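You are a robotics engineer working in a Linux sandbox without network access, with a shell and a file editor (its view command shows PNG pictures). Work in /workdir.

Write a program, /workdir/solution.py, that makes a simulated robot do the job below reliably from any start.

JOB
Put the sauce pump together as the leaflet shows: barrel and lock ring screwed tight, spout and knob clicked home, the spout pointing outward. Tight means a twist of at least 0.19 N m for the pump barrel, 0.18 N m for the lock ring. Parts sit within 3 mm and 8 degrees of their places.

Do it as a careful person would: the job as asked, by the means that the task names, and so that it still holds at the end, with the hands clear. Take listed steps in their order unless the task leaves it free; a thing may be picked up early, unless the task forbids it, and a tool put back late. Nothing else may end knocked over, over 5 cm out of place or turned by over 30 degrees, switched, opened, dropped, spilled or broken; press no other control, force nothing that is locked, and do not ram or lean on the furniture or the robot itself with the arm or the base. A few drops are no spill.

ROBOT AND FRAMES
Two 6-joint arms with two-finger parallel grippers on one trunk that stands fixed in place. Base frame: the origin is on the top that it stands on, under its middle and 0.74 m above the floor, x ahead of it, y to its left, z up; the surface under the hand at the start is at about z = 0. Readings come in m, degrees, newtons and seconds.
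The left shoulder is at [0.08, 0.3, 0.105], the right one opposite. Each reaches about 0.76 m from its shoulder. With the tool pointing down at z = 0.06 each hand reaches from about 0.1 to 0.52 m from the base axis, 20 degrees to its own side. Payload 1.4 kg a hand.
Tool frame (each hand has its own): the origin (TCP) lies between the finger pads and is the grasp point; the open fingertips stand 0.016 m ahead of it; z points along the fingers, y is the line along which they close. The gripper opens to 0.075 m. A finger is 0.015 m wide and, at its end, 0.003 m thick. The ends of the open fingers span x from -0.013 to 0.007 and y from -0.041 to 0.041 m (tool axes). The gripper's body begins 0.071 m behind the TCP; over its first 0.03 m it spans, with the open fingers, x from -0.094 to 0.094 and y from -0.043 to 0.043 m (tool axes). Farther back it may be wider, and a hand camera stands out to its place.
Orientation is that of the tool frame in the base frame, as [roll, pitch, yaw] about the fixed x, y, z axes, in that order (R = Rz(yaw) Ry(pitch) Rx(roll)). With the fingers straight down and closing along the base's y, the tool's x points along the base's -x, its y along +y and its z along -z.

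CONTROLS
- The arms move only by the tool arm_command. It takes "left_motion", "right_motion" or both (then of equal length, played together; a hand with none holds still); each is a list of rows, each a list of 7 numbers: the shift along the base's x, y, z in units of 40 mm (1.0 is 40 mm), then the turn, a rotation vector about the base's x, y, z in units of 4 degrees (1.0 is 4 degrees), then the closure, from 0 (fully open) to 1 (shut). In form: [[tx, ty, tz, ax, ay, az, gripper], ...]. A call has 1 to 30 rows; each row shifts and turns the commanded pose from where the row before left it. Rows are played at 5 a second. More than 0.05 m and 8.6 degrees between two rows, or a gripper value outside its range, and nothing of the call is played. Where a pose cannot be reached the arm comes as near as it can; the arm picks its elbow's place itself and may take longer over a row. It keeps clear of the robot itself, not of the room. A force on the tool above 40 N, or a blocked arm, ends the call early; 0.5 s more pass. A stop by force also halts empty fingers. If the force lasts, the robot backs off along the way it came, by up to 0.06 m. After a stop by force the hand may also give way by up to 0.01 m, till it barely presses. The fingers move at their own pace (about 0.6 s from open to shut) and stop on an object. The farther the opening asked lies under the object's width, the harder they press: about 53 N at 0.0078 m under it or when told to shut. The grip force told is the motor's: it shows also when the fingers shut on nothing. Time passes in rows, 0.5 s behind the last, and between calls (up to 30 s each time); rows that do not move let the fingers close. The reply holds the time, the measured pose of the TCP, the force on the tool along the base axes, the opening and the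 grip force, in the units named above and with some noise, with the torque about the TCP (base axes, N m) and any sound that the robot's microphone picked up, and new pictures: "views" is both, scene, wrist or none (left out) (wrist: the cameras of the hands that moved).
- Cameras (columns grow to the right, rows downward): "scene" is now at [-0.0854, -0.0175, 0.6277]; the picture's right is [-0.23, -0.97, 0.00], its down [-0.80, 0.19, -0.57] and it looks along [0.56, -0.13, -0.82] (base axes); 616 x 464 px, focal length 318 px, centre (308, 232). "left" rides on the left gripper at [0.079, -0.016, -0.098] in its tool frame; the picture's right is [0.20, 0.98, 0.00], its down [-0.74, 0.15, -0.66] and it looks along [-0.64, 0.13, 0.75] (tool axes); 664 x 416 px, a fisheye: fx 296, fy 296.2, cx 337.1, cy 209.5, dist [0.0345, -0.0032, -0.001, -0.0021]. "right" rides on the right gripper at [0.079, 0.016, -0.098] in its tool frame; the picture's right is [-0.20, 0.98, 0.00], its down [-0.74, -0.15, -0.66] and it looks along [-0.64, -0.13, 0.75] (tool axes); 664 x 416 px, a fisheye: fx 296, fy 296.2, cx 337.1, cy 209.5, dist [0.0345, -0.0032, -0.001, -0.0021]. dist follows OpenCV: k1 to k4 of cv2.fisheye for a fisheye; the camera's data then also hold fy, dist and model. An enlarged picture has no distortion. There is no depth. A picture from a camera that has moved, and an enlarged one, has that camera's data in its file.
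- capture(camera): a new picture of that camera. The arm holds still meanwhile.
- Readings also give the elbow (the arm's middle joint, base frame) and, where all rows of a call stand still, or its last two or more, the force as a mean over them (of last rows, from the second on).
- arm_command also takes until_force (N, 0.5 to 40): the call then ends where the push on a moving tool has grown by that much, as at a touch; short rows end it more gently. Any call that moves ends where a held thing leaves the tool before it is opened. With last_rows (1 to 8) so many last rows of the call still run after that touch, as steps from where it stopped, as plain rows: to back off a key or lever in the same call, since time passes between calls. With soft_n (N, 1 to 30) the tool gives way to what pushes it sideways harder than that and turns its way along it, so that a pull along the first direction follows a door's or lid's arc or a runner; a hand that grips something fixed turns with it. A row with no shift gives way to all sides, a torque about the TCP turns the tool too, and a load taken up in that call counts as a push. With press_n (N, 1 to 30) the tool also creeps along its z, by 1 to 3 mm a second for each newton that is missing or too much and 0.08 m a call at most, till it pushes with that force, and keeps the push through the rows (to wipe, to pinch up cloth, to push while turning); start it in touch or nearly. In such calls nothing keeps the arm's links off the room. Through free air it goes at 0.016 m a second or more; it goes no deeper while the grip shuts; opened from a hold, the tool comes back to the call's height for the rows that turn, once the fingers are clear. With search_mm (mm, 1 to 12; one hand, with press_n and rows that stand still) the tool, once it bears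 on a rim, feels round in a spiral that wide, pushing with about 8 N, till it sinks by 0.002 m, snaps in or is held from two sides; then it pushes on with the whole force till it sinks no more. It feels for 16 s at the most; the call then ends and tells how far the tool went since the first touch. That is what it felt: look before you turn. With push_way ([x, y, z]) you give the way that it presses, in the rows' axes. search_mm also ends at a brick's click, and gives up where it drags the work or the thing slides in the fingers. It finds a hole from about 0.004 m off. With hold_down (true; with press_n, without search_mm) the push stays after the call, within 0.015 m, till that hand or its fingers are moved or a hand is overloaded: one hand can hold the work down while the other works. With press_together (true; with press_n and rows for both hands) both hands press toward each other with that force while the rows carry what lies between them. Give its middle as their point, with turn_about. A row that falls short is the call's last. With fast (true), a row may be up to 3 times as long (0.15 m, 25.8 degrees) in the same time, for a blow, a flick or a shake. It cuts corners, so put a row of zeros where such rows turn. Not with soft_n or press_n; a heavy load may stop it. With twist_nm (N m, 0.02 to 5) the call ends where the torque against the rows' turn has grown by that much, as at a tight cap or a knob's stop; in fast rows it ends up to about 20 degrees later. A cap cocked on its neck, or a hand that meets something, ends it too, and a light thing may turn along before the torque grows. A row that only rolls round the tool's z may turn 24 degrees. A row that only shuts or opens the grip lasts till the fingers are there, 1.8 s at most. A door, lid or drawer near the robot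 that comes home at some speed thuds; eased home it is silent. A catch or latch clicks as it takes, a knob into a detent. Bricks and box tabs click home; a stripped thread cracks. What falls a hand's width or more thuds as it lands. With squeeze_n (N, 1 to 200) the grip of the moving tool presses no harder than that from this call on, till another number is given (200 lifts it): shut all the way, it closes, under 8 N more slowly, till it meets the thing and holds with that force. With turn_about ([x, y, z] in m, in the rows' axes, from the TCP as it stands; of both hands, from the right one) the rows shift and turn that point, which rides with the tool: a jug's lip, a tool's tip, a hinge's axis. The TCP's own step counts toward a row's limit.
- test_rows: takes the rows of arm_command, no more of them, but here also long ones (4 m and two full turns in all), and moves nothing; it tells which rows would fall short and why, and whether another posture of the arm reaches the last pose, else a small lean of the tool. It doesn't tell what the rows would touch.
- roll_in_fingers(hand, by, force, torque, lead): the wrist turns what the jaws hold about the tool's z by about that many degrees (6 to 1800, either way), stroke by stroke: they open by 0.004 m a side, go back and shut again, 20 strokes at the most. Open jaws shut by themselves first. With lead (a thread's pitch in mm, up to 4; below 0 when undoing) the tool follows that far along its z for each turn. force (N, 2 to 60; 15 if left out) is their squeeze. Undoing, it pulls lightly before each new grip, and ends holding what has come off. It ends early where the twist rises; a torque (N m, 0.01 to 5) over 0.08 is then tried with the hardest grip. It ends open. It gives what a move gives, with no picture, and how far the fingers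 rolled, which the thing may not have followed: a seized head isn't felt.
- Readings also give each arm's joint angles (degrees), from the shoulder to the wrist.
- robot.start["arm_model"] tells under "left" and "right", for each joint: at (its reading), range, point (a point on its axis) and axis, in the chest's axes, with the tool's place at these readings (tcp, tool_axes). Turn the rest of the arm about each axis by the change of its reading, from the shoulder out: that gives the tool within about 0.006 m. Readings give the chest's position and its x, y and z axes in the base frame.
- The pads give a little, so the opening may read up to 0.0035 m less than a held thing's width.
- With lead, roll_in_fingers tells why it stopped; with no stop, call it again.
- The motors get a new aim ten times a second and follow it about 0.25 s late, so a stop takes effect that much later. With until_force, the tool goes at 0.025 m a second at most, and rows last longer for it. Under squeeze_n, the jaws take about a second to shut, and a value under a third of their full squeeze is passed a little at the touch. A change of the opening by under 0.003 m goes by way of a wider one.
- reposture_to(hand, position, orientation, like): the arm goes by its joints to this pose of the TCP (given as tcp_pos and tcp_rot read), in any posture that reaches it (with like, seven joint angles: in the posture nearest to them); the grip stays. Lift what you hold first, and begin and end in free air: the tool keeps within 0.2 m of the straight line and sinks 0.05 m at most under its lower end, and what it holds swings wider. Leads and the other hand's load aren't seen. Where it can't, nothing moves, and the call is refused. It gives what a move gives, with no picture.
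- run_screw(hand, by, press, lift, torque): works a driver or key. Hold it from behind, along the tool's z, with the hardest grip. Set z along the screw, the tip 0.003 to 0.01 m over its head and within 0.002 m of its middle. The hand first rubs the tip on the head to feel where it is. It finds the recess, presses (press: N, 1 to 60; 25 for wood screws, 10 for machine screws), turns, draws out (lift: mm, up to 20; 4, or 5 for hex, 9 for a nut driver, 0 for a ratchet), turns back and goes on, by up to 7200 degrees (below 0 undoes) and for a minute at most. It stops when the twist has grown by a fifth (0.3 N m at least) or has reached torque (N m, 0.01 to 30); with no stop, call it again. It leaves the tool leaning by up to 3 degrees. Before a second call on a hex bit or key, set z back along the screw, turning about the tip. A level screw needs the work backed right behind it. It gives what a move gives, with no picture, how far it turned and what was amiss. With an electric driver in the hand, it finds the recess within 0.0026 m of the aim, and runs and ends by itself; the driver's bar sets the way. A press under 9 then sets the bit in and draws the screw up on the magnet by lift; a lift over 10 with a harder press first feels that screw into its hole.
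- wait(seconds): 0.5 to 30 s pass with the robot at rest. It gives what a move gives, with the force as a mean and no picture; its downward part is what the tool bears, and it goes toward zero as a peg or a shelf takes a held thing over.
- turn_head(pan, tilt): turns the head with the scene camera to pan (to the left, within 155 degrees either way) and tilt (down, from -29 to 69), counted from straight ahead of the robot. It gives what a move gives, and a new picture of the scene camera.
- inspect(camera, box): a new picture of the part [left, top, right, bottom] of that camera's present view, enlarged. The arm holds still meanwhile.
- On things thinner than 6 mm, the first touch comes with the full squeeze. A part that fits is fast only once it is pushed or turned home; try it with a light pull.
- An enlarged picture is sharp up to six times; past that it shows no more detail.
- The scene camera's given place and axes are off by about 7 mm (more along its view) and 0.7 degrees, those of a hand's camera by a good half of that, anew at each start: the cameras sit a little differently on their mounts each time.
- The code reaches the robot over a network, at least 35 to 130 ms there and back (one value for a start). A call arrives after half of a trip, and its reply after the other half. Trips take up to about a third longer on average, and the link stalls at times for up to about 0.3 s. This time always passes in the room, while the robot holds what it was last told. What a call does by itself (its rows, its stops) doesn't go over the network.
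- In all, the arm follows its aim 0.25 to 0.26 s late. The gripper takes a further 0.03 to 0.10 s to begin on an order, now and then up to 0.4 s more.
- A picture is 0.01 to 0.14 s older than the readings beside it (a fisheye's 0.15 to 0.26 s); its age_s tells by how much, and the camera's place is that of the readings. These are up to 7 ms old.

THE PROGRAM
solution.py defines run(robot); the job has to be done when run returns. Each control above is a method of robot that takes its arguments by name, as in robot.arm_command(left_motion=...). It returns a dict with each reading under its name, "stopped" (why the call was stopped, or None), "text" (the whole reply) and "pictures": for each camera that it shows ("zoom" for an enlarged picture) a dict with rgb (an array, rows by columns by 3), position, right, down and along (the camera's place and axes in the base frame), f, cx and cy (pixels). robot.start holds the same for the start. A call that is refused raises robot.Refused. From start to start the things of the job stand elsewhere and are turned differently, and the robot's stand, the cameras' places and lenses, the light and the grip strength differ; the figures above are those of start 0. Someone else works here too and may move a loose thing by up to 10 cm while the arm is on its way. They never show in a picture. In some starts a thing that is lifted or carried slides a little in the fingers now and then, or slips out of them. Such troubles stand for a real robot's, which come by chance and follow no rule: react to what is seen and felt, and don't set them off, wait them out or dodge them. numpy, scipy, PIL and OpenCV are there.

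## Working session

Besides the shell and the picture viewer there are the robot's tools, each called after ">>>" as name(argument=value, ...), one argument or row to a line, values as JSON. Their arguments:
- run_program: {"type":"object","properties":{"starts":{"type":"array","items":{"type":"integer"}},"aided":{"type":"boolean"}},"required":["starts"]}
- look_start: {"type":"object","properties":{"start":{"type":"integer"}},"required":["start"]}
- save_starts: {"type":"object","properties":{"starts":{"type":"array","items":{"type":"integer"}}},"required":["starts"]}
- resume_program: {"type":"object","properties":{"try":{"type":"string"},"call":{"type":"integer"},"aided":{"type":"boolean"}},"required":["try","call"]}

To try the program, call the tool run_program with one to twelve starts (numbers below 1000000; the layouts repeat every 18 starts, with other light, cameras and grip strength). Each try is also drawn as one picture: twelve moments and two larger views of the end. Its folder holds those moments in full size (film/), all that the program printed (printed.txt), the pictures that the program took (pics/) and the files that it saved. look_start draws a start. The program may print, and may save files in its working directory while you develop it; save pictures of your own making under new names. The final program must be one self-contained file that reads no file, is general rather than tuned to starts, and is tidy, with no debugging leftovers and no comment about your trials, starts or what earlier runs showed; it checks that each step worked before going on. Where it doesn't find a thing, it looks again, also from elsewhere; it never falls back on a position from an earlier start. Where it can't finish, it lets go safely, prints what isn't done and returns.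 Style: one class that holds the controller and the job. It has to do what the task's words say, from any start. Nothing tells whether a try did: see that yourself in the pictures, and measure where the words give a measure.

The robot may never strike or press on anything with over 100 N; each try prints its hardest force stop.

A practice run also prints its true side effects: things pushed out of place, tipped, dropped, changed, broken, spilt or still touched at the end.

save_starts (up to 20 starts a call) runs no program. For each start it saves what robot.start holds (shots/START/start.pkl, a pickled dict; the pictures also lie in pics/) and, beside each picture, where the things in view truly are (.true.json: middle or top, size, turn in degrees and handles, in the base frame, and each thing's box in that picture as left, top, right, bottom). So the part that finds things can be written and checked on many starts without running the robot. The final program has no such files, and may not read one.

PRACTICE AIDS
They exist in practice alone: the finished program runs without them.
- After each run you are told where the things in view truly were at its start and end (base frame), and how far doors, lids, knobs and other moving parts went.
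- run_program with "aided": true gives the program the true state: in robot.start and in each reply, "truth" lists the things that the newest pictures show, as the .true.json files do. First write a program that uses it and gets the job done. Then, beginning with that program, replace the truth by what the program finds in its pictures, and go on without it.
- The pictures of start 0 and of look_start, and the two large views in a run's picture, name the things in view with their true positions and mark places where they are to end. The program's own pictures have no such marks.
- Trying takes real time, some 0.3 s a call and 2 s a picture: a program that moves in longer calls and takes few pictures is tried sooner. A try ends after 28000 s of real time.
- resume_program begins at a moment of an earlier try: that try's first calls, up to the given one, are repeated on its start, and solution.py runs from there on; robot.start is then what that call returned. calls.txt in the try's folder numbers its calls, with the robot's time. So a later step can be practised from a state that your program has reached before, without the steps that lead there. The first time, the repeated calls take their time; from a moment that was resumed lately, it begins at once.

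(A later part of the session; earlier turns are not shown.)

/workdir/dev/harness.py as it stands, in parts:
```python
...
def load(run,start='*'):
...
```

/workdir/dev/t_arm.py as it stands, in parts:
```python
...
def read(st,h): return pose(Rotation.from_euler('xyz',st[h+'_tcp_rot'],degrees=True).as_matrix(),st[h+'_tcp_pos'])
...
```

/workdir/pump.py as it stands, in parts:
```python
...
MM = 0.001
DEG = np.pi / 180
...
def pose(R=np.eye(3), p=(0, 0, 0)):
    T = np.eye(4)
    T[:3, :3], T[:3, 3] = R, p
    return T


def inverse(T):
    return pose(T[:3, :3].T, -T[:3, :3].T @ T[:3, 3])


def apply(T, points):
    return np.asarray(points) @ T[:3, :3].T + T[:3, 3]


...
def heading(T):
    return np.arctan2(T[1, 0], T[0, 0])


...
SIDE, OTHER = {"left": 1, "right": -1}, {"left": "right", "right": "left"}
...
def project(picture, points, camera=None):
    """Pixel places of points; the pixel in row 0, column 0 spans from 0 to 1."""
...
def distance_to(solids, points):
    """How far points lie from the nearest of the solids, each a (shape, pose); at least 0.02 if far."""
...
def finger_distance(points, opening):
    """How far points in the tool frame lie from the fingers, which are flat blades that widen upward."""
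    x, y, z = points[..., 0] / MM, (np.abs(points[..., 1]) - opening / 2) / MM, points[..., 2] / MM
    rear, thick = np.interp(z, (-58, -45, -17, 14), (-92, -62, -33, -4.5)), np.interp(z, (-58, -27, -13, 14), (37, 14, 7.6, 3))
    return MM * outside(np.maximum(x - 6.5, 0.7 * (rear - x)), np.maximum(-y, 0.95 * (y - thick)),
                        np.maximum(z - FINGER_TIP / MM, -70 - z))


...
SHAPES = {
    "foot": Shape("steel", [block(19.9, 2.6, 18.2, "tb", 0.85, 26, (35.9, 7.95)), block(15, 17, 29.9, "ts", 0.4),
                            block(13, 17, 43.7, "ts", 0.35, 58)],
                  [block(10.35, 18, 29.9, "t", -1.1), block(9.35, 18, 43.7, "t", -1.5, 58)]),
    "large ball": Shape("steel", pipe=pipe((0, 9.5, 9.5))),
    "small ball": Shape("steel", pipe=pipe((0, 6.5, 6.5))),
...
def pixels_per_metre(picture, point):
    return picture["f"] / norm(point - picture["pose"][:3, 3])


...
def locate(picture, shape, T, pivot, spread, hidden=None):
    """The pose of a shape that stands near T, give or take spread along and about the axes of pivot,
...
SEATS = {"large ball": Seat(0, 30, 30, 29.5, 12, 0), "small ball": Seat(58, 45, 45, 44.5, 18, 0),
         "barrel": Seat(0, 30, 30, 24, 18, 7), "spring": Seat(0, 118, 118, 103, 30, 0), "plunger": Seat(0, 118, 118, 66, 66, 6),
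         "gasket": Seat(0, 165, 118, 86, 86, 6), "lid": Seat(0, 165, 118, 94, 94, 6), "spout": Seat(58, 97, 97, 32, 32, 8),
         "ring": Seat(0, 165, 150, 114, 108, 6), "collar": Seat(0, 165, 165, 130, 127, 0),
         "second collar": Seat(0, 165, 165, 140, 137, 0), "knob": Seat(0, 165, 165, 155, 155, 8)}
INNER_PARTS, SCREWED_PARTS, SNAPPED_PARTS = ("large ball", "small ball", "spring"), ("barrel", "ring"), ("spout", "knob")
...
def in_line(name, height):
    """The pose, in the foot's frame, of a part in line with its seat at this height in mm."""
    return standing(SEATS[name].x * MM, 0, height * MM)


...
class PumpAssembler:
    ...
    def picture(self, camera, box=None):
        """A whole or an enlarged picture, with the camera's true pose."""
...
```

```bash
cd /workdir && for s in 0 2 3 4 5; do echo == $s; grep -h "T: .*\(barrel\|lock\)\|STROKE" runs/036_start$s/log.txt | cut -c1-150; done
```

```text
== 0
[248] STROKE left -180 of -180 tilt 0 p [181.5   19.04 110.39] F [-0.24, -3.02, 8.75] M [0.35, 0.26, 0.11] w 36.5
[259] STROKE left -179 of -180 tilt 1 p [182.22  19.13 109.89] F [-1.39, -1.66, 8.57] M [0.2, 0.09, 0.08] w 36.5
[269] STROKE left -180 of -180 tilt 1 p [181.34  19.46 108.31] F [0.42, -2.12, 7.12] M [0.17, 0.17, 0.04] w 35.7
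[279] STROKE left -180 of -180 tilt 0 p [180.83  19.36 107.79] F [0.02, -2.72, 8.29] M [0.26, 0.32, 0.04] w 35.9
[290] STROKE left -180 of -180 tilt 0 p [180.83  19.56 107.9 ] F [0.16, -3.18, 7.89] M [0.49, 0.3, 0.04] w 35.6
[301] STROKE left -177 of -180 tilt 0 p [179.7   19.89 105.96] F [0.0, 1.5, -0.4] M [0.0, -0.07, -0.12] w 35.4
[311] STROKE left -27 of -45 tilt 1 p [178.08  21.27 101.81] F [0.2, 0.5, 2.4] M [0.05, 0.19, -0.05] w 36.4
[317]   T: valve foot [179.  46.  22.] y90.0 t0 z[ 0. 44.] | pump barrel [179.  20.  68.] y13.0 t0 z[ 18. 118.]
[515] STROKE left -179 of -180 tilt 5 p [181.68  20.14 132.57] F [0.48, -1.06, 7.02] M [0.27, 0.18, 0.03] w 49.1
[525] STROKE left -180 of -180 tilt 6 p [181.52  20.75 130.9 ] F [0.02, -2.14, 7.25] M [0.04, 0.25, 0.02] w 48.9
[535] STROKE left -180 of -180 tilt 5 p [180.83  20.67 129.39] F [-0.07, -1.59, 7.04] M [-0.04, 0.11, 0.02] w 49.1
[545] STROKE left -180 of -180 tilt 6 p [180.62  20.57 129.29] F [0.76, -1.96, 7.78] M [0.04, 0.18, 0.06] w 49.0
[555] STROKE left -180 of -180 tilt 6 p [181.26  21.38 127.52] F [0.49, -3.45, 7.44] M [0.74, 0.36, 0.03] w 48.9
[565] STROKE left -179 of -180 tilt 6 p [180.86  21.29 126.91] F [-0.15, -2.91, 7.81] M [0.31, 0.21, 0.03] w 49.1
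[576] STROKE left -8 of -180 tilt 5 p [177.15  20.22 127.76] F [1.1, -1.8, 2.6] M [0.03, 0.0, -0.19] w 48.7
[587] STROKE left -3 of -45 tilt 6 p [175.91  22.23 127.78] F [1.0, -1.1, 4.3] M [-0.1, 0.13, -0.03] w 49.1
[593]   T: valve foot [178.  47.  22.] y92.0 t0 z[ 0. 44.] | lock ring [179.  21. 117.] y93.0 t0 z[108. 127.]
== 2
[264] STROKE left -179 of -180 tilt 0 p [181.2   20.93 110.77] F [-0.36, -1.42, 8.76] M [-0.03, 0.26, 0.05] w 35.7
[274] STROKE left -180 of -180 tilt 0 p [180.51  20.73 110.48] F [0.2, -2.13, 7.93] M [-0.04, 0.23, 0.05] w 35.7
[285] STROKE left -180 of -180 tilt 1 p [181.52  21.45 109.04] F [-1.45, -2.42, 8.57] M [0.63, 0.3, 0.07] w 35.5
[296] STROKE left -180 of -180 tilt 0 p [180.33  21.35 108.39] F [-0.32, -2.36, 8.1] M [0.3, 0.27, 0.08] w 35.4
[306] STROKE left -180 of -180 tilt 0 p [180.14  21.56 106.81] F [-1.47, -1.65, 6.5] M [0.29, 0.1, 0.02] w 35.4
[316] STROKE left -165 of -180 tilt 1 p [178.87  21.6  105.37] F [-0.7, 2.7, -0.1] M [0.05, -0.01, -0.15] w 35.7
[326] STROKE left -21 of -45 tilt 1 p [178.24  24.14 102.47] F [0.8, 1.4, 1.7] M [-0.01, 0.15, -0.04] w 35.6
[332]   T: valve foot [179.  48.  22.] y91.0 t0 z[ 0. 44.] | pump barrel [180.  22.  68.] y-123.0 t0 z[ 18. 118.]
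[525] STROKE left -180 of -180 tilt 5 p [180.68  22.51 131.82] F [0.11, -1.01, 8.65] M [0.0, 0.22, 0.04] w 47.8
[536] STROKE left -180 of -180 tilt 5 p [180.6   22.83 130.98] F [0.62, -3.51, 10.04] M [0.36, 0.22, 0.02] w 47.7
[547] STROKE left -180 of -180 tilt 6 p [179.84  22.73 129.83] F [0.71, -2.63, 7.95] M [0.22, 0.3, 0.01] w 47.8
[557] STROKE left -180 of -180 tilt 5 p [179.82  23.04 129.67] F [0.03, -2.26, 6.58] M [0.23, 0.26, 0.05] w 47.4
[568] STROKE left -179 of -180 tilt 6 p [180.45  23.44 129.57] F [-0.12, -4.14, 8.59] M [0.5, 0.16, -0.01] w 47.6
[578] STROKE left -179 of -180 tilt 6 p [179.46  22.64 127.83] F [0.37, -2.24, 7.54] M [0.01, 0.22, 0.06] w 47.7
[588] STROKE left -8 of -180 tilt 5 p [178.63  22.97 127.9 ] F [0.2, -1.6, 3.4] M [0.01, 0.01, -0.12] w 47.7
[598] STROKE left -4 of -45 tilt 6 p [176.01  23.78 127.17] F [0.8, 0.8, 1.4] M [-0.03, 0.22, -0.06] w 47.4
[604]   T: valve foot [177.  49.  22.] y92.0 t0 z[ 0. 44.] | lock ring [178.  23. 117.] y-136.0 t0 z[108. 127.]
== 3
[250] STROKE right -179 of -180 tilt 0 p [159.32 -62.19 110.93] F [0.69, -1.75, 7.05] M [0.13, -0.1, 0.04] w 36.1
[260] STROKE right -180 of -180 tilt 0 p [159.77 -62.81 110.6 ] F [1.35, -0.59, 8.06] M [-0.09, -0.1, 0.06] w 35.6
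[271] STROKE right -180 of -180 tilt 0 p [159.2  -62.45 109.49] F [2.67, 1.28, 8.37] M [-0.45, 0.13, 0.06] w 35.5
[282] STROKE right -179 of -180 tilt 0 p [159.89 -63.42 108.63] F [2.77, 0.93, 7.86] M [-0.46, 0.09, 0.07] w 35.5
[293] STROKE right -180 of -180 tilt 0 p [159.3  -63.26 108.  ] F [1.64, 0.23, 8.51] M [-0.45, 0.1, 0.0] w 35.6
[303] STROKE right -161 of -180 tilt 0 p [160.38 -66.02 106.63] F [-0.6, -0.6, -0.6] M [-0.3, -0.03, -0.09] w 35.8
[313] STROKE right -16 of -45 tilt 1 p [160.38 -68.4  104.76] F [0.6, -1.7, -0.3] M [-0.03, -0.07, -0.12] w 35.4
[319]   T: valve foot [155. -42.  22.] y106.0 t0 z[ 0. 44.] | pump barrel [162. -67.  68.] y-108.0 t0 z[ 18. 118.]
[535] STROKE right -180 of -180 tilt 5 p [160.1  -65.36 131.96] F [0.36, 0.34, 7.34] M [0.02, -0.21, 0.04] w 48.8
[546] STROKE right -180 of -180 tilt 5 p [160.29 -66.11 130.45] F [1.76, 0.98, 9.4] M [-0.42, 0.19, 0.0] w 48.6
[557] STROKE right -180 of -180 tilt 5 p [159.53 -66.   130.26] F [1.51, 1.44, 8.43] M [-0.36, 0.05, 0.04] w 48.4
[567] STROKE right -180 of -180 tilt 6 p [160.08 -66.74 129.64] F [1.63, 2.3, 7.73] M [-0.48, 0.07, 0.06] w 48.4
[578] STROKE right -180 of -180 tilt 6 p [160.4  -66.52 128.65] F [0.78, -0.17, 6.31] M [-0.03, -0.17, 0.02] w 48.5
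[589] STROKE right -179 of -180 tilt 5 p [160.26 -66.5  127.1 ] F [0.56, -0.3, 8.14] M [-0.29, -0.06, 0.06] w 48.5
[622] STROKE right -8 of -180 tilt 10 p [160.3  -65.42 127.96] F [0.3, 0.2, -0.5] M [0.06, -0.02, -0.14] w 48.2
[633] STROKE right -7 of -45 tilt 11 p [156.89 -67.62 126.79] F [1.3, 2.9, 5.4] M [-0.19, 0.04, -0.05] w 48.1
[639]   T: valve foot [145. -42.  22.] y121.0 t0 z[ 0. 44.] | lock ring [159. -64. 118.] y-151.0 t0 z[108. 127.]
== 4
[242] STROKE right -179 of -180 tilt 1 p [250.16  -8.66 110.19] F [0.7, -0.07, 6.9] M [-0.04, -0.02, 0.08] w 35.9
[252] STROKE right -180 of -180 tilt 1 p [249.83  -9.21 109.54] F [2.4, 1.1, 8.22] M [-0.26, -0.03, 0.04] w 36.4
[263] STROKE right -180 of -180 tilt 0 p [250.26  -9.89 108.26] F [2.11, -1.05, 8.47] M [-0.27, 0.15, 0.02] w 36.5
[273] STROKE right -180 of -180 tilt 1 p [250.88 -11.08 108.52] F [2.8, 1.17, 9.04] M [-0.39, 0.16, 0.02] w 35.9
[283] STROKE right -180 of -180 tilt 0 p [252.04 -11.72 107.39] F [1.59, 1.45, 6.89] M [-0.46, 0.18, 0.03] w 35.6
[294] STROKE right -180 of -180 tilt 1 p [251.43 -11.88 105.73] F [2.48, 1.83, 8.58] M [-0.59, 0.23, 0.06] w 35.7
[305] STROKE right -14 of -180 tilt 0 p [251.18 -13.68 107.15] F [2.1, 2.0, 3.8] M [0.16, 0.04, -0.12] w 35.7
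[315] STROKE right -14 of -45 tilt 1 p [251.37 -14.52 104.85] F [2.7, 4.3, 6.9] M [-0.34, 0.03, -0.02] w 35.4
[321]   T: valve foot [261.  10.  22.] y70.0 t0 z[ 0. 44.] | pump barrel [252. -14.  68.] y4.0 t0 z[ 18. 118.]
[538] STROKE right -179 of -180 tilt 5 p [250.79 -11.5  130.94] F [0.07, -0.77, 8.35] M [0.28, -0.29, 0.02] w 49.0
[548] STROKE right -180 of -180 tilt 5 p [251.61 -12.43 131.09] F [1.23, 2.3, 8.94] M [-0.37, -0.01, 0.02] w 48.8
[559] STROKE right -180 of -180 tilt 5 p [251.44 -12.75 129.63] F [1.03, 1.63, 7.39] M [-0.46, 0.09, 0.04] w 48.8
[570] STROKE right -180 of -180 tilt 5 p [251.04 -12.4  129.27] F [0.88, 0.53, 7.73] M [-0.45, 0.08, 0.04] w 48.1
[580] STROKE right -180 of -180 tilt 5 p [250.88 -12.21 128.19] F [-0.63, -1.42, 6.06] M [0.19, -0.37, -0.06] w 48.0
[591] STROKE right -180 of -180 tilt 6 p [251.15 -13.22 127.71] F [1.34, 1.9, 8.24] M [-0.67, 0.08, 0.01] w 47.9
[601] STROKE right -42 of -180 tilt 4 p [251.72 -22.04 129.13] F [1.2, 1.0, 2.2] M [0.01, 0.05, -0.09] w 47.5
[611] STROKE right -9 of -45 tilt 6 p [250.6  -26.2  126.12] F [1.5, 3.0, 7.0] M [-0.24, 0.16, -0.03] w 47.9
[617]   T: valve foot [267.  -1.  22.] y56.0 t0 z[ 0. 44.] | lock ring [253. -22. 118.] y-14.0 t0 z[108. 127.]
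== 5
[304] STROKE left -180 of -180 tilt 0 p [220.72  -0.11 108.93] F [-0.32, -1.51, 7.99] M [0.17, 0.19, 0.02] w 36.2
[314] STROKE left -180 of -180 tilt 1 p [220.98  -0.52 110.05] F [0.23, -1.82, 9.2] M [0.48, 0.33, 0.09] w 35.7
[324] STROKE left -179 of -180 tilt 1 p [222.06  -0.41 108.16] F [-0.51, 0.28, 7.67] M [-0.13, 0.02, 0.06] w 36.7
[335] STROKE left -180 of -180 tilt 0 p [219.67   0.33 106.32] F [-1.27, -1.36, 8.38] M [-0.16, 0.1, 0.05] w 36.2
[345] STROKE left -180 of -180 tilt 1 p [221.11  -0.08 105.59] F [-0.42, -0.88, 9.3] M [0.04, 0.14, 0.07] w 36.7
[356] STROKE left -179 of -180 tilt 1 p [222.48   0.82 104.25] F [-0.11, -0.95, 8.34] M [-0.07, 0.03, 0.01] w 36.6
[368] STROKE left -180 of -180 tilt 1 p [222.18   0.01 105.35] F [1.18, -2.0, 8.52] M [0.27, 0.33, 0.03] w 35.5
[380] STROKE left -179 of -180 tilt 1 p [222.13  -0.09 104.77] F [0.12, -0.17, 6.77] M [-0.21, -0.05, 0.03] w 36.7
[392] STROKE left -180 of -180 tilt 1 p [220.62   0.05 104.32] F [1.7, -1.65, 6.97] M [0.1, 0.27, -0.03] w 35.4
[403] STROKE left -180 of -180 tilt 1 p [220.81   0.26 103.09] F [1.03, -2.43, 8.48] M [0.41, 0.2, 0.05] w 36.5
[416] STROKE left -180 of -180 tilt 1 p [219.45   1.39 103.88] F [-0.6, -3.85, 8.22] M [0.43, 0.24, 0.01] w 35.8
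[427] STROKE left -180 of -180 tilt 0 p [219.95   1.34 104.54] F [0.59, -3.14, 8.7] M [0.53, 0.38, 0.09] w 36.0
[438] STROKE left -55 of -180 tilt 0 p [216.     2.65 106.33] F [0.5, -0.3, 1.5] M [-0.15, 0.02, -0.07] w 35.6
[469] STROKE left -1 of -180 tilt 0 p [216.31   1.62 105.82] F [2.0, -0.3, 2.8] M [-0.11, 0.0, -0.05] w 35.6
[479] STROKE left -11 of -45 tilt 1 p [215.17   3.99 104.65] F [0.3, -0.1, 1.2] M [0.0, 0.07, -0.1] w 36.2
[485]   T: valve foot [216.  29.  22.] y92.0 t0 z[ 0. 44.] | pump barrel [216.   3.  68.] y166.0 t0 z[ 18. 118.]
[685] STROKE left -180 of -180 tilt 0 p [218.6    1.58 131.65] F [0.0, -2.62, 8.67] M [0.2, 0.2, 0.04] w 48.0
[696] STROKE left -180 of -180 tilt 0 p [219.18   2.27 130.83] F [-0.73, -2.89, 9.17] M [0.52, 0.15, 0.07] w 48.0
[706] STROKE left -180 of -180 tilt 1 p [218.4    1.91 129.78] F [-0.87, -1.75, 8.95] M [0.05, 0.29, 0.03] w 47.8
[717] STROKE left -180 of -180 tilt 0 p [217.59   1.42 129.15] F [0.12, -0.48, 8.21] M [-0.02, 0.27, -0.01] w 47.5
[727] STROKE left -180 of -180 tilt 0 p [218.07   1.93 127.76] F [0.09, -2.26, 9.1] M [0.16, 0.36, 0.0] w 47.4
[738] STROKE left -179 of -180 tilt 1 p [216.62   2.02 125.15] F [0.08, -2.56, 9.19] M [0.51, 0.34, 0.12] w 47.7
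[749] STROKE left -3 of -180 tilt 0 p [214.68   1.78 128.61] F [0.5, -2.1, 2.8] M [-0.19, -0.14, -0.1] w 47.7
[760] STROKE left -8 of -45 tilt 1 p [213.04   4.06 126.71] F [0.4, 1.0, 2.8] M [0.02, 0.21, 0.0] w 48.3
[766]   T: valve foot [216.  29.  22.] y87.0 t0 z[ 0. 44.] | lock ring [215.   3. 117.] y-137.0 t0 z[108. 127.]
```

```bash
cd /workdir && awk '/checkpoint barrel/,/checkpoint spring/' runs/036_start5/log.txt | cut -c1-230 | head -30; cat > dev/t_thread.py <<'E'
import sys
sys.path[:0]=['/workdir','/workdir/dev']
from pump import *
from harness import *
np.set_printoptions(precision=2,suppress=True,linewidth=200)
run,start,name,a,b=int(sys.argv[1]),int(sys.argv[2]),sys.argv[3],int(sys.argv[4]),int(sys.argv[5])
L=load(run,start)
for e in L['log']:
    if a<=e['n']<=b and e['n'] in L['extra'] and 'file' in e and e['name']=='inspect':
        X=L['extra'][e['n']];p=picture(L,e);p['pose']=X['pose']
        if name not in X['fitted']: continue
        hands=[(inverse(X['tools'][h]),X['widths'][h]) for h in SIDE]
        def hid(without):
            so=[(SHAPES[n],T) for n,T in X['parts'].items() if n not in without]
            return lambda pts: np.minimum.reduce([finger_distance(apply(b,pts),w)-MM for b,w in hands]+[distance_to(so,pts)])
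        base=[n for n in X['fitted'] if n!=name and n not in INNER_PARTS]
        focus=X['parts'][name][:3,3]
        F,s1=locate(p,[(SHAPES[n],X['fitted'][n]) for n in base],X['site'],pose(p=focus),(2*MM,2*MM,0.5*MM,.1*DEG,.1*DEG,3*DEG),hid([n for n in X['fitted'] if n!=name]))
        T=F@in_line(name,SEATS[name].home+3)
        U,s2=locate(p,SHAPES[name],T,T,(.5*MM,.5*MM,3*MM,1.5*DEG,1.5*DEG,0),hid([name]))
        R=inverse(F)@U
        print(e['n'],e['args']['camera'],f'base {s1:.2f}',F[:3,3]*1e3,f'{heading(F)/DEG:.1f} part {s2:.2f}',R[:3,3]*1e3,'lean',R[:2,2]/DEG)
E
python3 dev/t_thread.py 36 5 barrel 280 490; python3 dev/t_thread.py 36 3 ring 520 640
```

```text
[265] ## checkpoint barrel clock 508.9 cpu 99
[265] PICK barrel left tilt 10 merit 3.0 at [281.08 172.61]
[270]   fit barrel 0.60 at [281.33 171.86   0.  ] d [ 0.25 -0.75  0.  ] w [ 0. -0. -0.]
[277]   fit barrel 0.72 at [281.97 174.45  36.66] d [-0.85  0.62  0.67] w [0.08 0.1  0.  ]
[277] BRING merit 3.0 to [219.11   1.03  24.  ] q [-63.49  12.79  90.92  62.45  -0.77  -5.03]
[280]   fit barrel 0.77 at [217.45   1.06  61.98] d [-0.1   0.09  0.01] w [ 0.03  0.07 -0.  ]
[280]   pump 0.76 at [219.8    0.86   0.  ] 90.2 d [ 0.69 -0.17  0.  ] w [-0.    0.01 -0.01]
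[285]   fit barrel 0.73 at [219.47   1.13  32.38] d [ 0.03 -0.13  0.  ] w [-0.07 -0.01  0.  ]
[285]   pump 0.80 at [220.26   0.87   0.08] 90.2 d [ 1.15 -0.16  0.08] w [ 0.  0. -0.]
[288]   aligned [ 0.46 -0.13  0.36] lean 0.1
[289]    ! {'until_force': 7} ["left joints allow a turn about the tool's z of: [130.0, -120.0]", "stopped in row 5 (left hand): the force on the tool changed by as much as was asked; the commanded pose now lies on the row's line,
[290]    ! {'press_n': 5, 'search_mm': 3, 'push_way': [0.0, 0.0, -1.0]} ["left joints allow a turn about the tool's z of: [130.0, -110.0]", 'the left tool went since the first touch: [-0.0015, -0.0012, -0.0058]', 'stopped in row 2
[291]    ! {'until_force': 7} ["left joints allow a turn about the tool's z of: [130.0, -110.0]", "stopped in row 4 (left hand): the force on the tool changed by as much as was asked; the commanded pose now lies on the row's line,
[291] LOWER barrel True [-1.59 -0.49  0.52]  p [218.08   1.   112.98] F [1.11, -1.9, 9.25] M [-0.08, -0.05, 0.0] w 35.5
[297]   pump 0.70 at [219.49  -0.44   0.22] 90.6 d [ 0.41 -1.47  0.22] w [0.   0.06 0.41]
[304] STROKE left -180 of -180 tilt 0 p [220.72  -0.11 108.93] F [-0.32, -1.51, 7.99] M [0.17, 0.19, 0.02] w 36.2
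[308]   pump 0.65 at [217.59  -1.16   0.21] 90.5 d [-1.87 -0.71  0.21] w [-0.01  0.07 -0.16]
[314] STROKE left -180 of -180 tilt 1 p [220.98  -0.52 110.05] F [0.23, -1.82, 9.2] M [0.48, 0.33, 0.09] w 35.7
[318]   pump 0.67 at [217.74  -0.82   0.33] 90.4 d [0.18 0.34 0.33] w [ 0.01  0.09 -0.02]
[324] STROKE left -179 of -180 tilt 1 p [222.06  -0.41 108.16] F [-0.51, 0.28, 7.67] M [-0.13, 0.02, 0.06] w 36.7
[328]   pump 0.73 at [219.99   0.23   0.3 ] 90.6 d [2.28 1.04 0.3 ] w [0.02 0.08 0.19]
[335] STROKE left -180 of -180 tilt 0 p [219.67   0.33 106.32] F [-1.27, -1.36, 8.38] M [-0.16, 0.1, 0.05] w 36.2
[339]   pump 0.58 at [218.04  -0.62   0.15] 90.7 d [-1.93 -0.84  0.15] w [-0.02  0.04  0.04]
[345] STROKE left -180 of -180 tilt 1 p [221.11  -0.08 105.59] F [-0.42, -0.88, 9.3] M [0.04, 0.14, 0.07] w 36.7
[349]   pump 0.57 at [216.59  -0.41   0.15] 90.1 d [-1.43  0.2   0.15] w [ 0.03  0.04 -0.55]
[356] STROKE left -179 of -180 tilt 1 p [222.48   0.82 104.25] F [-0.11, -0.95, 8.34] M [-0.07, 0.03, 0.01] w 36.6
[360]   pump 0.56 at [216.61  -0.52   0.2 ] 90.1 d [ 0.03 -0.13  0.2 ] w [ 0.03  0.03 -0.07]
[362]    ! {'until_force': 15} ["left joints allow a turn about the tool's z of: [200.0, -40.0]", 'stopped in row 1 (left hand): the held thing left the tool; the commanded pose is now the measured one']
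[368] STROKE left -180 of -180 tilt 1 p [222.18   0.01 105.35] F [1.18, -2.0, 8.52] M [0.27, 0.33, 0.03] w 35.5
[372]   pump 0.59 at [216.27  -0.72   0.05] 89.8 d [-0.34 -0.21  0.05] w [ 0.02  0.02 -0.26]
297 left base 0.72 [219.4   -0.39   0.15] 90.5 part 0.72 [-0.14  0.13 24.52] lean [ 0.01 -0.1 ]
308 left base 0.69 [217.45  -1.24   0.3 ] 90.3 part 0.78 [-0.04  0.17 23.53] lean [ 0.05 -0.23]
318 left base 0.72 [217.51  -0.88   0.44] 90.2 part 0.78 [-0.02  0.12 22.46] lean [ 0.01 -0.26]
328 left base 0.74 [219.9    0.2    0.37] 90.5 part 0.76 [ 0.09  0.07 21.51] lean [-0.14 -0.01]
339 left base 0.71 [217.6   -0.71   0.22] 90.2 part 0.75 [ 0.    0.1  21.03] lean [ 0.02 -0.18]
349 left base 0.70 [216.52  -0.46   0.31] 90.1 part 0.76 [ 0.09  0.11 20.51] lean [-0.06 -0.32]
360 left base 0.71 [216.53  -0.58   0.42] 90.0 part 0.75 [-0.05  0.12 21.  ] lean [ 0.01 -0.19]
372 left base 0.72 [216.24  -0.77   0.17] 89.8 part 0.76 [ 0.17  0.09 20.29] lean [-0.05 -0.3 ]
384 left base 0.71 [215.99  -0.12   0.18] 89.7 part 0.76 [ 0.14  0.05 19.99] lean [-0.15 -0.32]
396 left base 0.73 [216.24  -0.7    0.09] 89.4 part 0.73 [ 0.15  0.01 20.  ] lean [-0.13 -0.18]
407 left base 0.74 [220.22   1.53   0.37] 89.8 part 0.73 [ 0.13 -0.01 19.53] lean [-0.3   0.13]
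420 left base 0.73 [219.2    1.16   0.3 ] 90.3 part 0.74 [ 0.01  0.13 19.53] lean [-0.08 -0.03]
431 left base 0.70 [217.17   0.46   0.29] 90.0 part 0.74 [-0.    0.17 18.73] lean [-0.01 -0.16]
445 scene base 0.00 [217.35   0.53   0.  ] 90.2 part 0.00 [ 0.  0. 21.] lean [0. 0.]
446 scene base 0.00 [217.35   0.53   0.  ] 90.2 part 0.00 [ 0.  0. 21.] lean [0. 0.]
447 scene base 0.00 [217.35   0.53   0.  ] 90.2 part 0.00 [ 0.  0. 21.] lean [0. 0.]
448 scene base 0.00 [217.35   0.53   0.  ] 90.2 part 0.00 [ 0.  0. 21.] lean [0. 0.]
449 scene base 0.00 [217.35   0.53   0.  ] 90.2 part 0.00 [ 0.  0. 21.] lean [0. 0.]
450 scene base 0.68 [218.13   1.53   0.06] 91.8 part 0.60 [ 0.   -0.11 19.92] lean [-0.02  0.56]
451 scene base 0.50 [217.56   0.36   0.01] 89.0 part 0.68 [ 0.54 -0.01 18.37] lean [ 0.39 -0.5 ]
452 scene base 0.00 [217.35   0.53   0.  ] 90.2 part 0.00 [ 0.  0. 21.] lean [0. 0.]
453 scene base 0.00 [217.35   0.53   0.  ] 90.2 part 0.00 [ 0.  0. 21.] lean [0. 0.]
454 scene base 0.00 [217.35   0.53   0.  ] 90.2 part 0.00 [ 0.  0. 21.] lean [0. 0.]
455 scene base 0.00 [217.35   0.53   0.  ] 90.2 part 0.00 [ 0.  0. 21.] lean [0. 0.]
456 scene base 0.00 [217.35   0.53   0.  ] 90.2 part 0.00 [ 0.  0. 21.] lean [0. 0.]
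457 scene base 0.62 [217.99   1.52   0.08] 91.5 part 0.64 [-0.01  0.09 18.96] lean [0.01 0.05]
462 left base 0.73 [218.65   1.01   0.23] 91.7 part 0.74 [-0.15  0.22 18.72] lean [-0.01 -0.13]
473 left base 0.77 [216.58   1.74   0.03] 91.9 part 0.73 [ 0.03  0.45 18.55] lean [-0.07 -0.09]
484 scene base 0.60 [216.37   2.61   0.05] 92.2 part 0.62 [-0.01  0.05 19.16] lean [-0.01  0.31]
489 left base 0.00 [216.49   2.6    0.  ] 92.3 part 0.00 [ 0. -0. 21.] lean [ 0. -0.]
529 right base 0.71 [161.15 -66.52  -0.02] 106.6 part 0.57 [ -0.43  -0.3  114.29] lean [-1.51 -0.  ]
539 right base 0.68 [160.39 -66.69  -0.01] 106.7 part 0.57 [ -0.26  -0.27 112.72] lean [-1.09 -0.45]
550 right base 0.67 [160.34 -66.66   0.04] 106.6 part 0.60 [ -0.36  -0.17 111.75] lean [-1.13 -0.36]
561 right base 0.68 [160.3  -66.9    0.16] 106.4 part 0.61 [ -0.37  -0.37 110.89] lean [-1.08 -0.41]
571 right base 0.71 [160.19 -66.84   0.02] 106.3 part 0.59 [ -0.32  -0.49 109.91] lean [-1.06 -0.4 ]
582 right base 0.73 [160.   -67.09  -0.14] 106.0 part 0.60 [ -0.25  -0.65 108.88] lean [-1.05 -0.43]
593 right base 0.64 [156.39 -63.54   0.22] 117.9 part 0.56 [ -0.34  -0.45 107.78] lean [-0.98 -0.48]
598 scene base 0.00 [160.02 -67.13   0.  ] 106.0 part 0.00 [  0.   0. 111.] lean [0. 0.]
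599 scene base 0.00 [160.02 -67.13   0.  ] 106.0 part 0.00 [  0.   0. 111.] lean [0. 0.]
600 scene base 0.00 [160.02 -67.13   0.  ] 106.0 part 0.00 [  0.   0. 111.] lean [0. 0.]
601 scene base 0.00 [160.02 -67.13   0.  ] 106.0 part 0.00 [  0.   0. 111.] lean [0. 0.]
602 scene base 0.00 [160.02 -67.13   0.  ] 106.0 part 0.00 [  0.   0. 111.] lean [0. 0.]
603 scene base 0.83 [158.09 -64.2   -0.15] 117.6 part 0.00 [ -0.   0. 111.] lean [ 0. -0.]
604 scene base 0.79 [158.36 -63.95  -0.37] 117.5 part 0.51 [  0.43   0.16 109.87] lean [1.73 1.31]
605 scene base 0.00 [160.02 -67.13   0.  ] 106.0 part 0.00 [  0.   0. 111.] lean [0. 0.]
606 scene base 0.00 [160.02 -67.13   0.  ] 106.0 part 0.00 [  0.   0. 111.] lean [0. 0.]
607 scene base 0.75 [155.46 -66.05  -0.09] 114.6 part 0.00 [  0.   0. 111.] lean [-0. -0.]
608 scene base 0.79 [157.64 -64.62  -0.05] 117.1 part 0.00 [  0.  -0. 111.] lean [0. 0.]
609 scene base 0.00 [160.02 -67.13   0.  ] 106.0 part 0.00 [  0.   0. 111.] lean [0. 0.]
610 scene base 0.74 [158.39 -64.    -0.34] 117.5 part 0.49 [  0.37   0.09 109.57] lean [1.48 1.46]
615 right base 0.77 [157.69 -63.53   0.15] 117.7 part 0.54 [ -0.49  -0.65 108.27] lean [-1.27 -0.37]
626 right base 0.71 [158.65 -63.24  -0.55] 119.4 part 0.58 [ -0.35   0.26 107.87] lean [-0.58 -0.16]
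638 scene base 0.71 [158.8  -64.28  -0.1 ] 120.3 part 0.52 [  0.42   0.18 109.23] lean [1.25 0.71]
```

```bash
cd /workdir && cat > dev/t_inner.py <<'E'
import sys,re
sys.path[:0]=['/workdir','/workdir/dev']
from pump import *
from harness import *
ims=[]
for start in (0,3,4):
    L=load(36,start);cp={m[1]:int(m[0]) for m in re.findall(r'\[(\d+)\] ## checkpoint (\w+)',open(L['dir']+'/log.txt').read())}
    row=[]
    for nm in ('large_ball','small_ball','barrel','spring','plunger'):
        e=[e for e in L['log'] if e['n']<=cp[nm] and e['name']=='inspect' and e['args']['camera']=='scene'][-1]
        p=picture(L,e);X=L['extra'][e['n']];p['pose']=X['pose']
        c=project(p,apply(X['site'],(0.026,0,0.03) if nm in('large_ball','small_ball','barrel') else (0,0,0.118)));k=pixels_per_metre(p,X['site'][:3,3])*(0.06 if nm in('large_ball','small_ball','barrel') else 0.035)
        a=140/k;row.append(cv2.warpAffine(p['rgb'],np.array([[a,0,140-c[0]*a],[0,a,140-c[1]*a]]),(280,280),flags=cv2.INTER_CUBIC))
    ims.append(np.hstack(row))
cv2.imwrite('tmp/a.png',np.vstack(ims).clip(0,255)[...,::-1])
E
rm -f tmp/a.png; python3 dev/t_inner.py
```

```text
[ WARN:0@0.961] global loadsave.cpp:1063 imwrite_ Unsupported depth image for selected encoder is fallbacked to CV_8U.
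```

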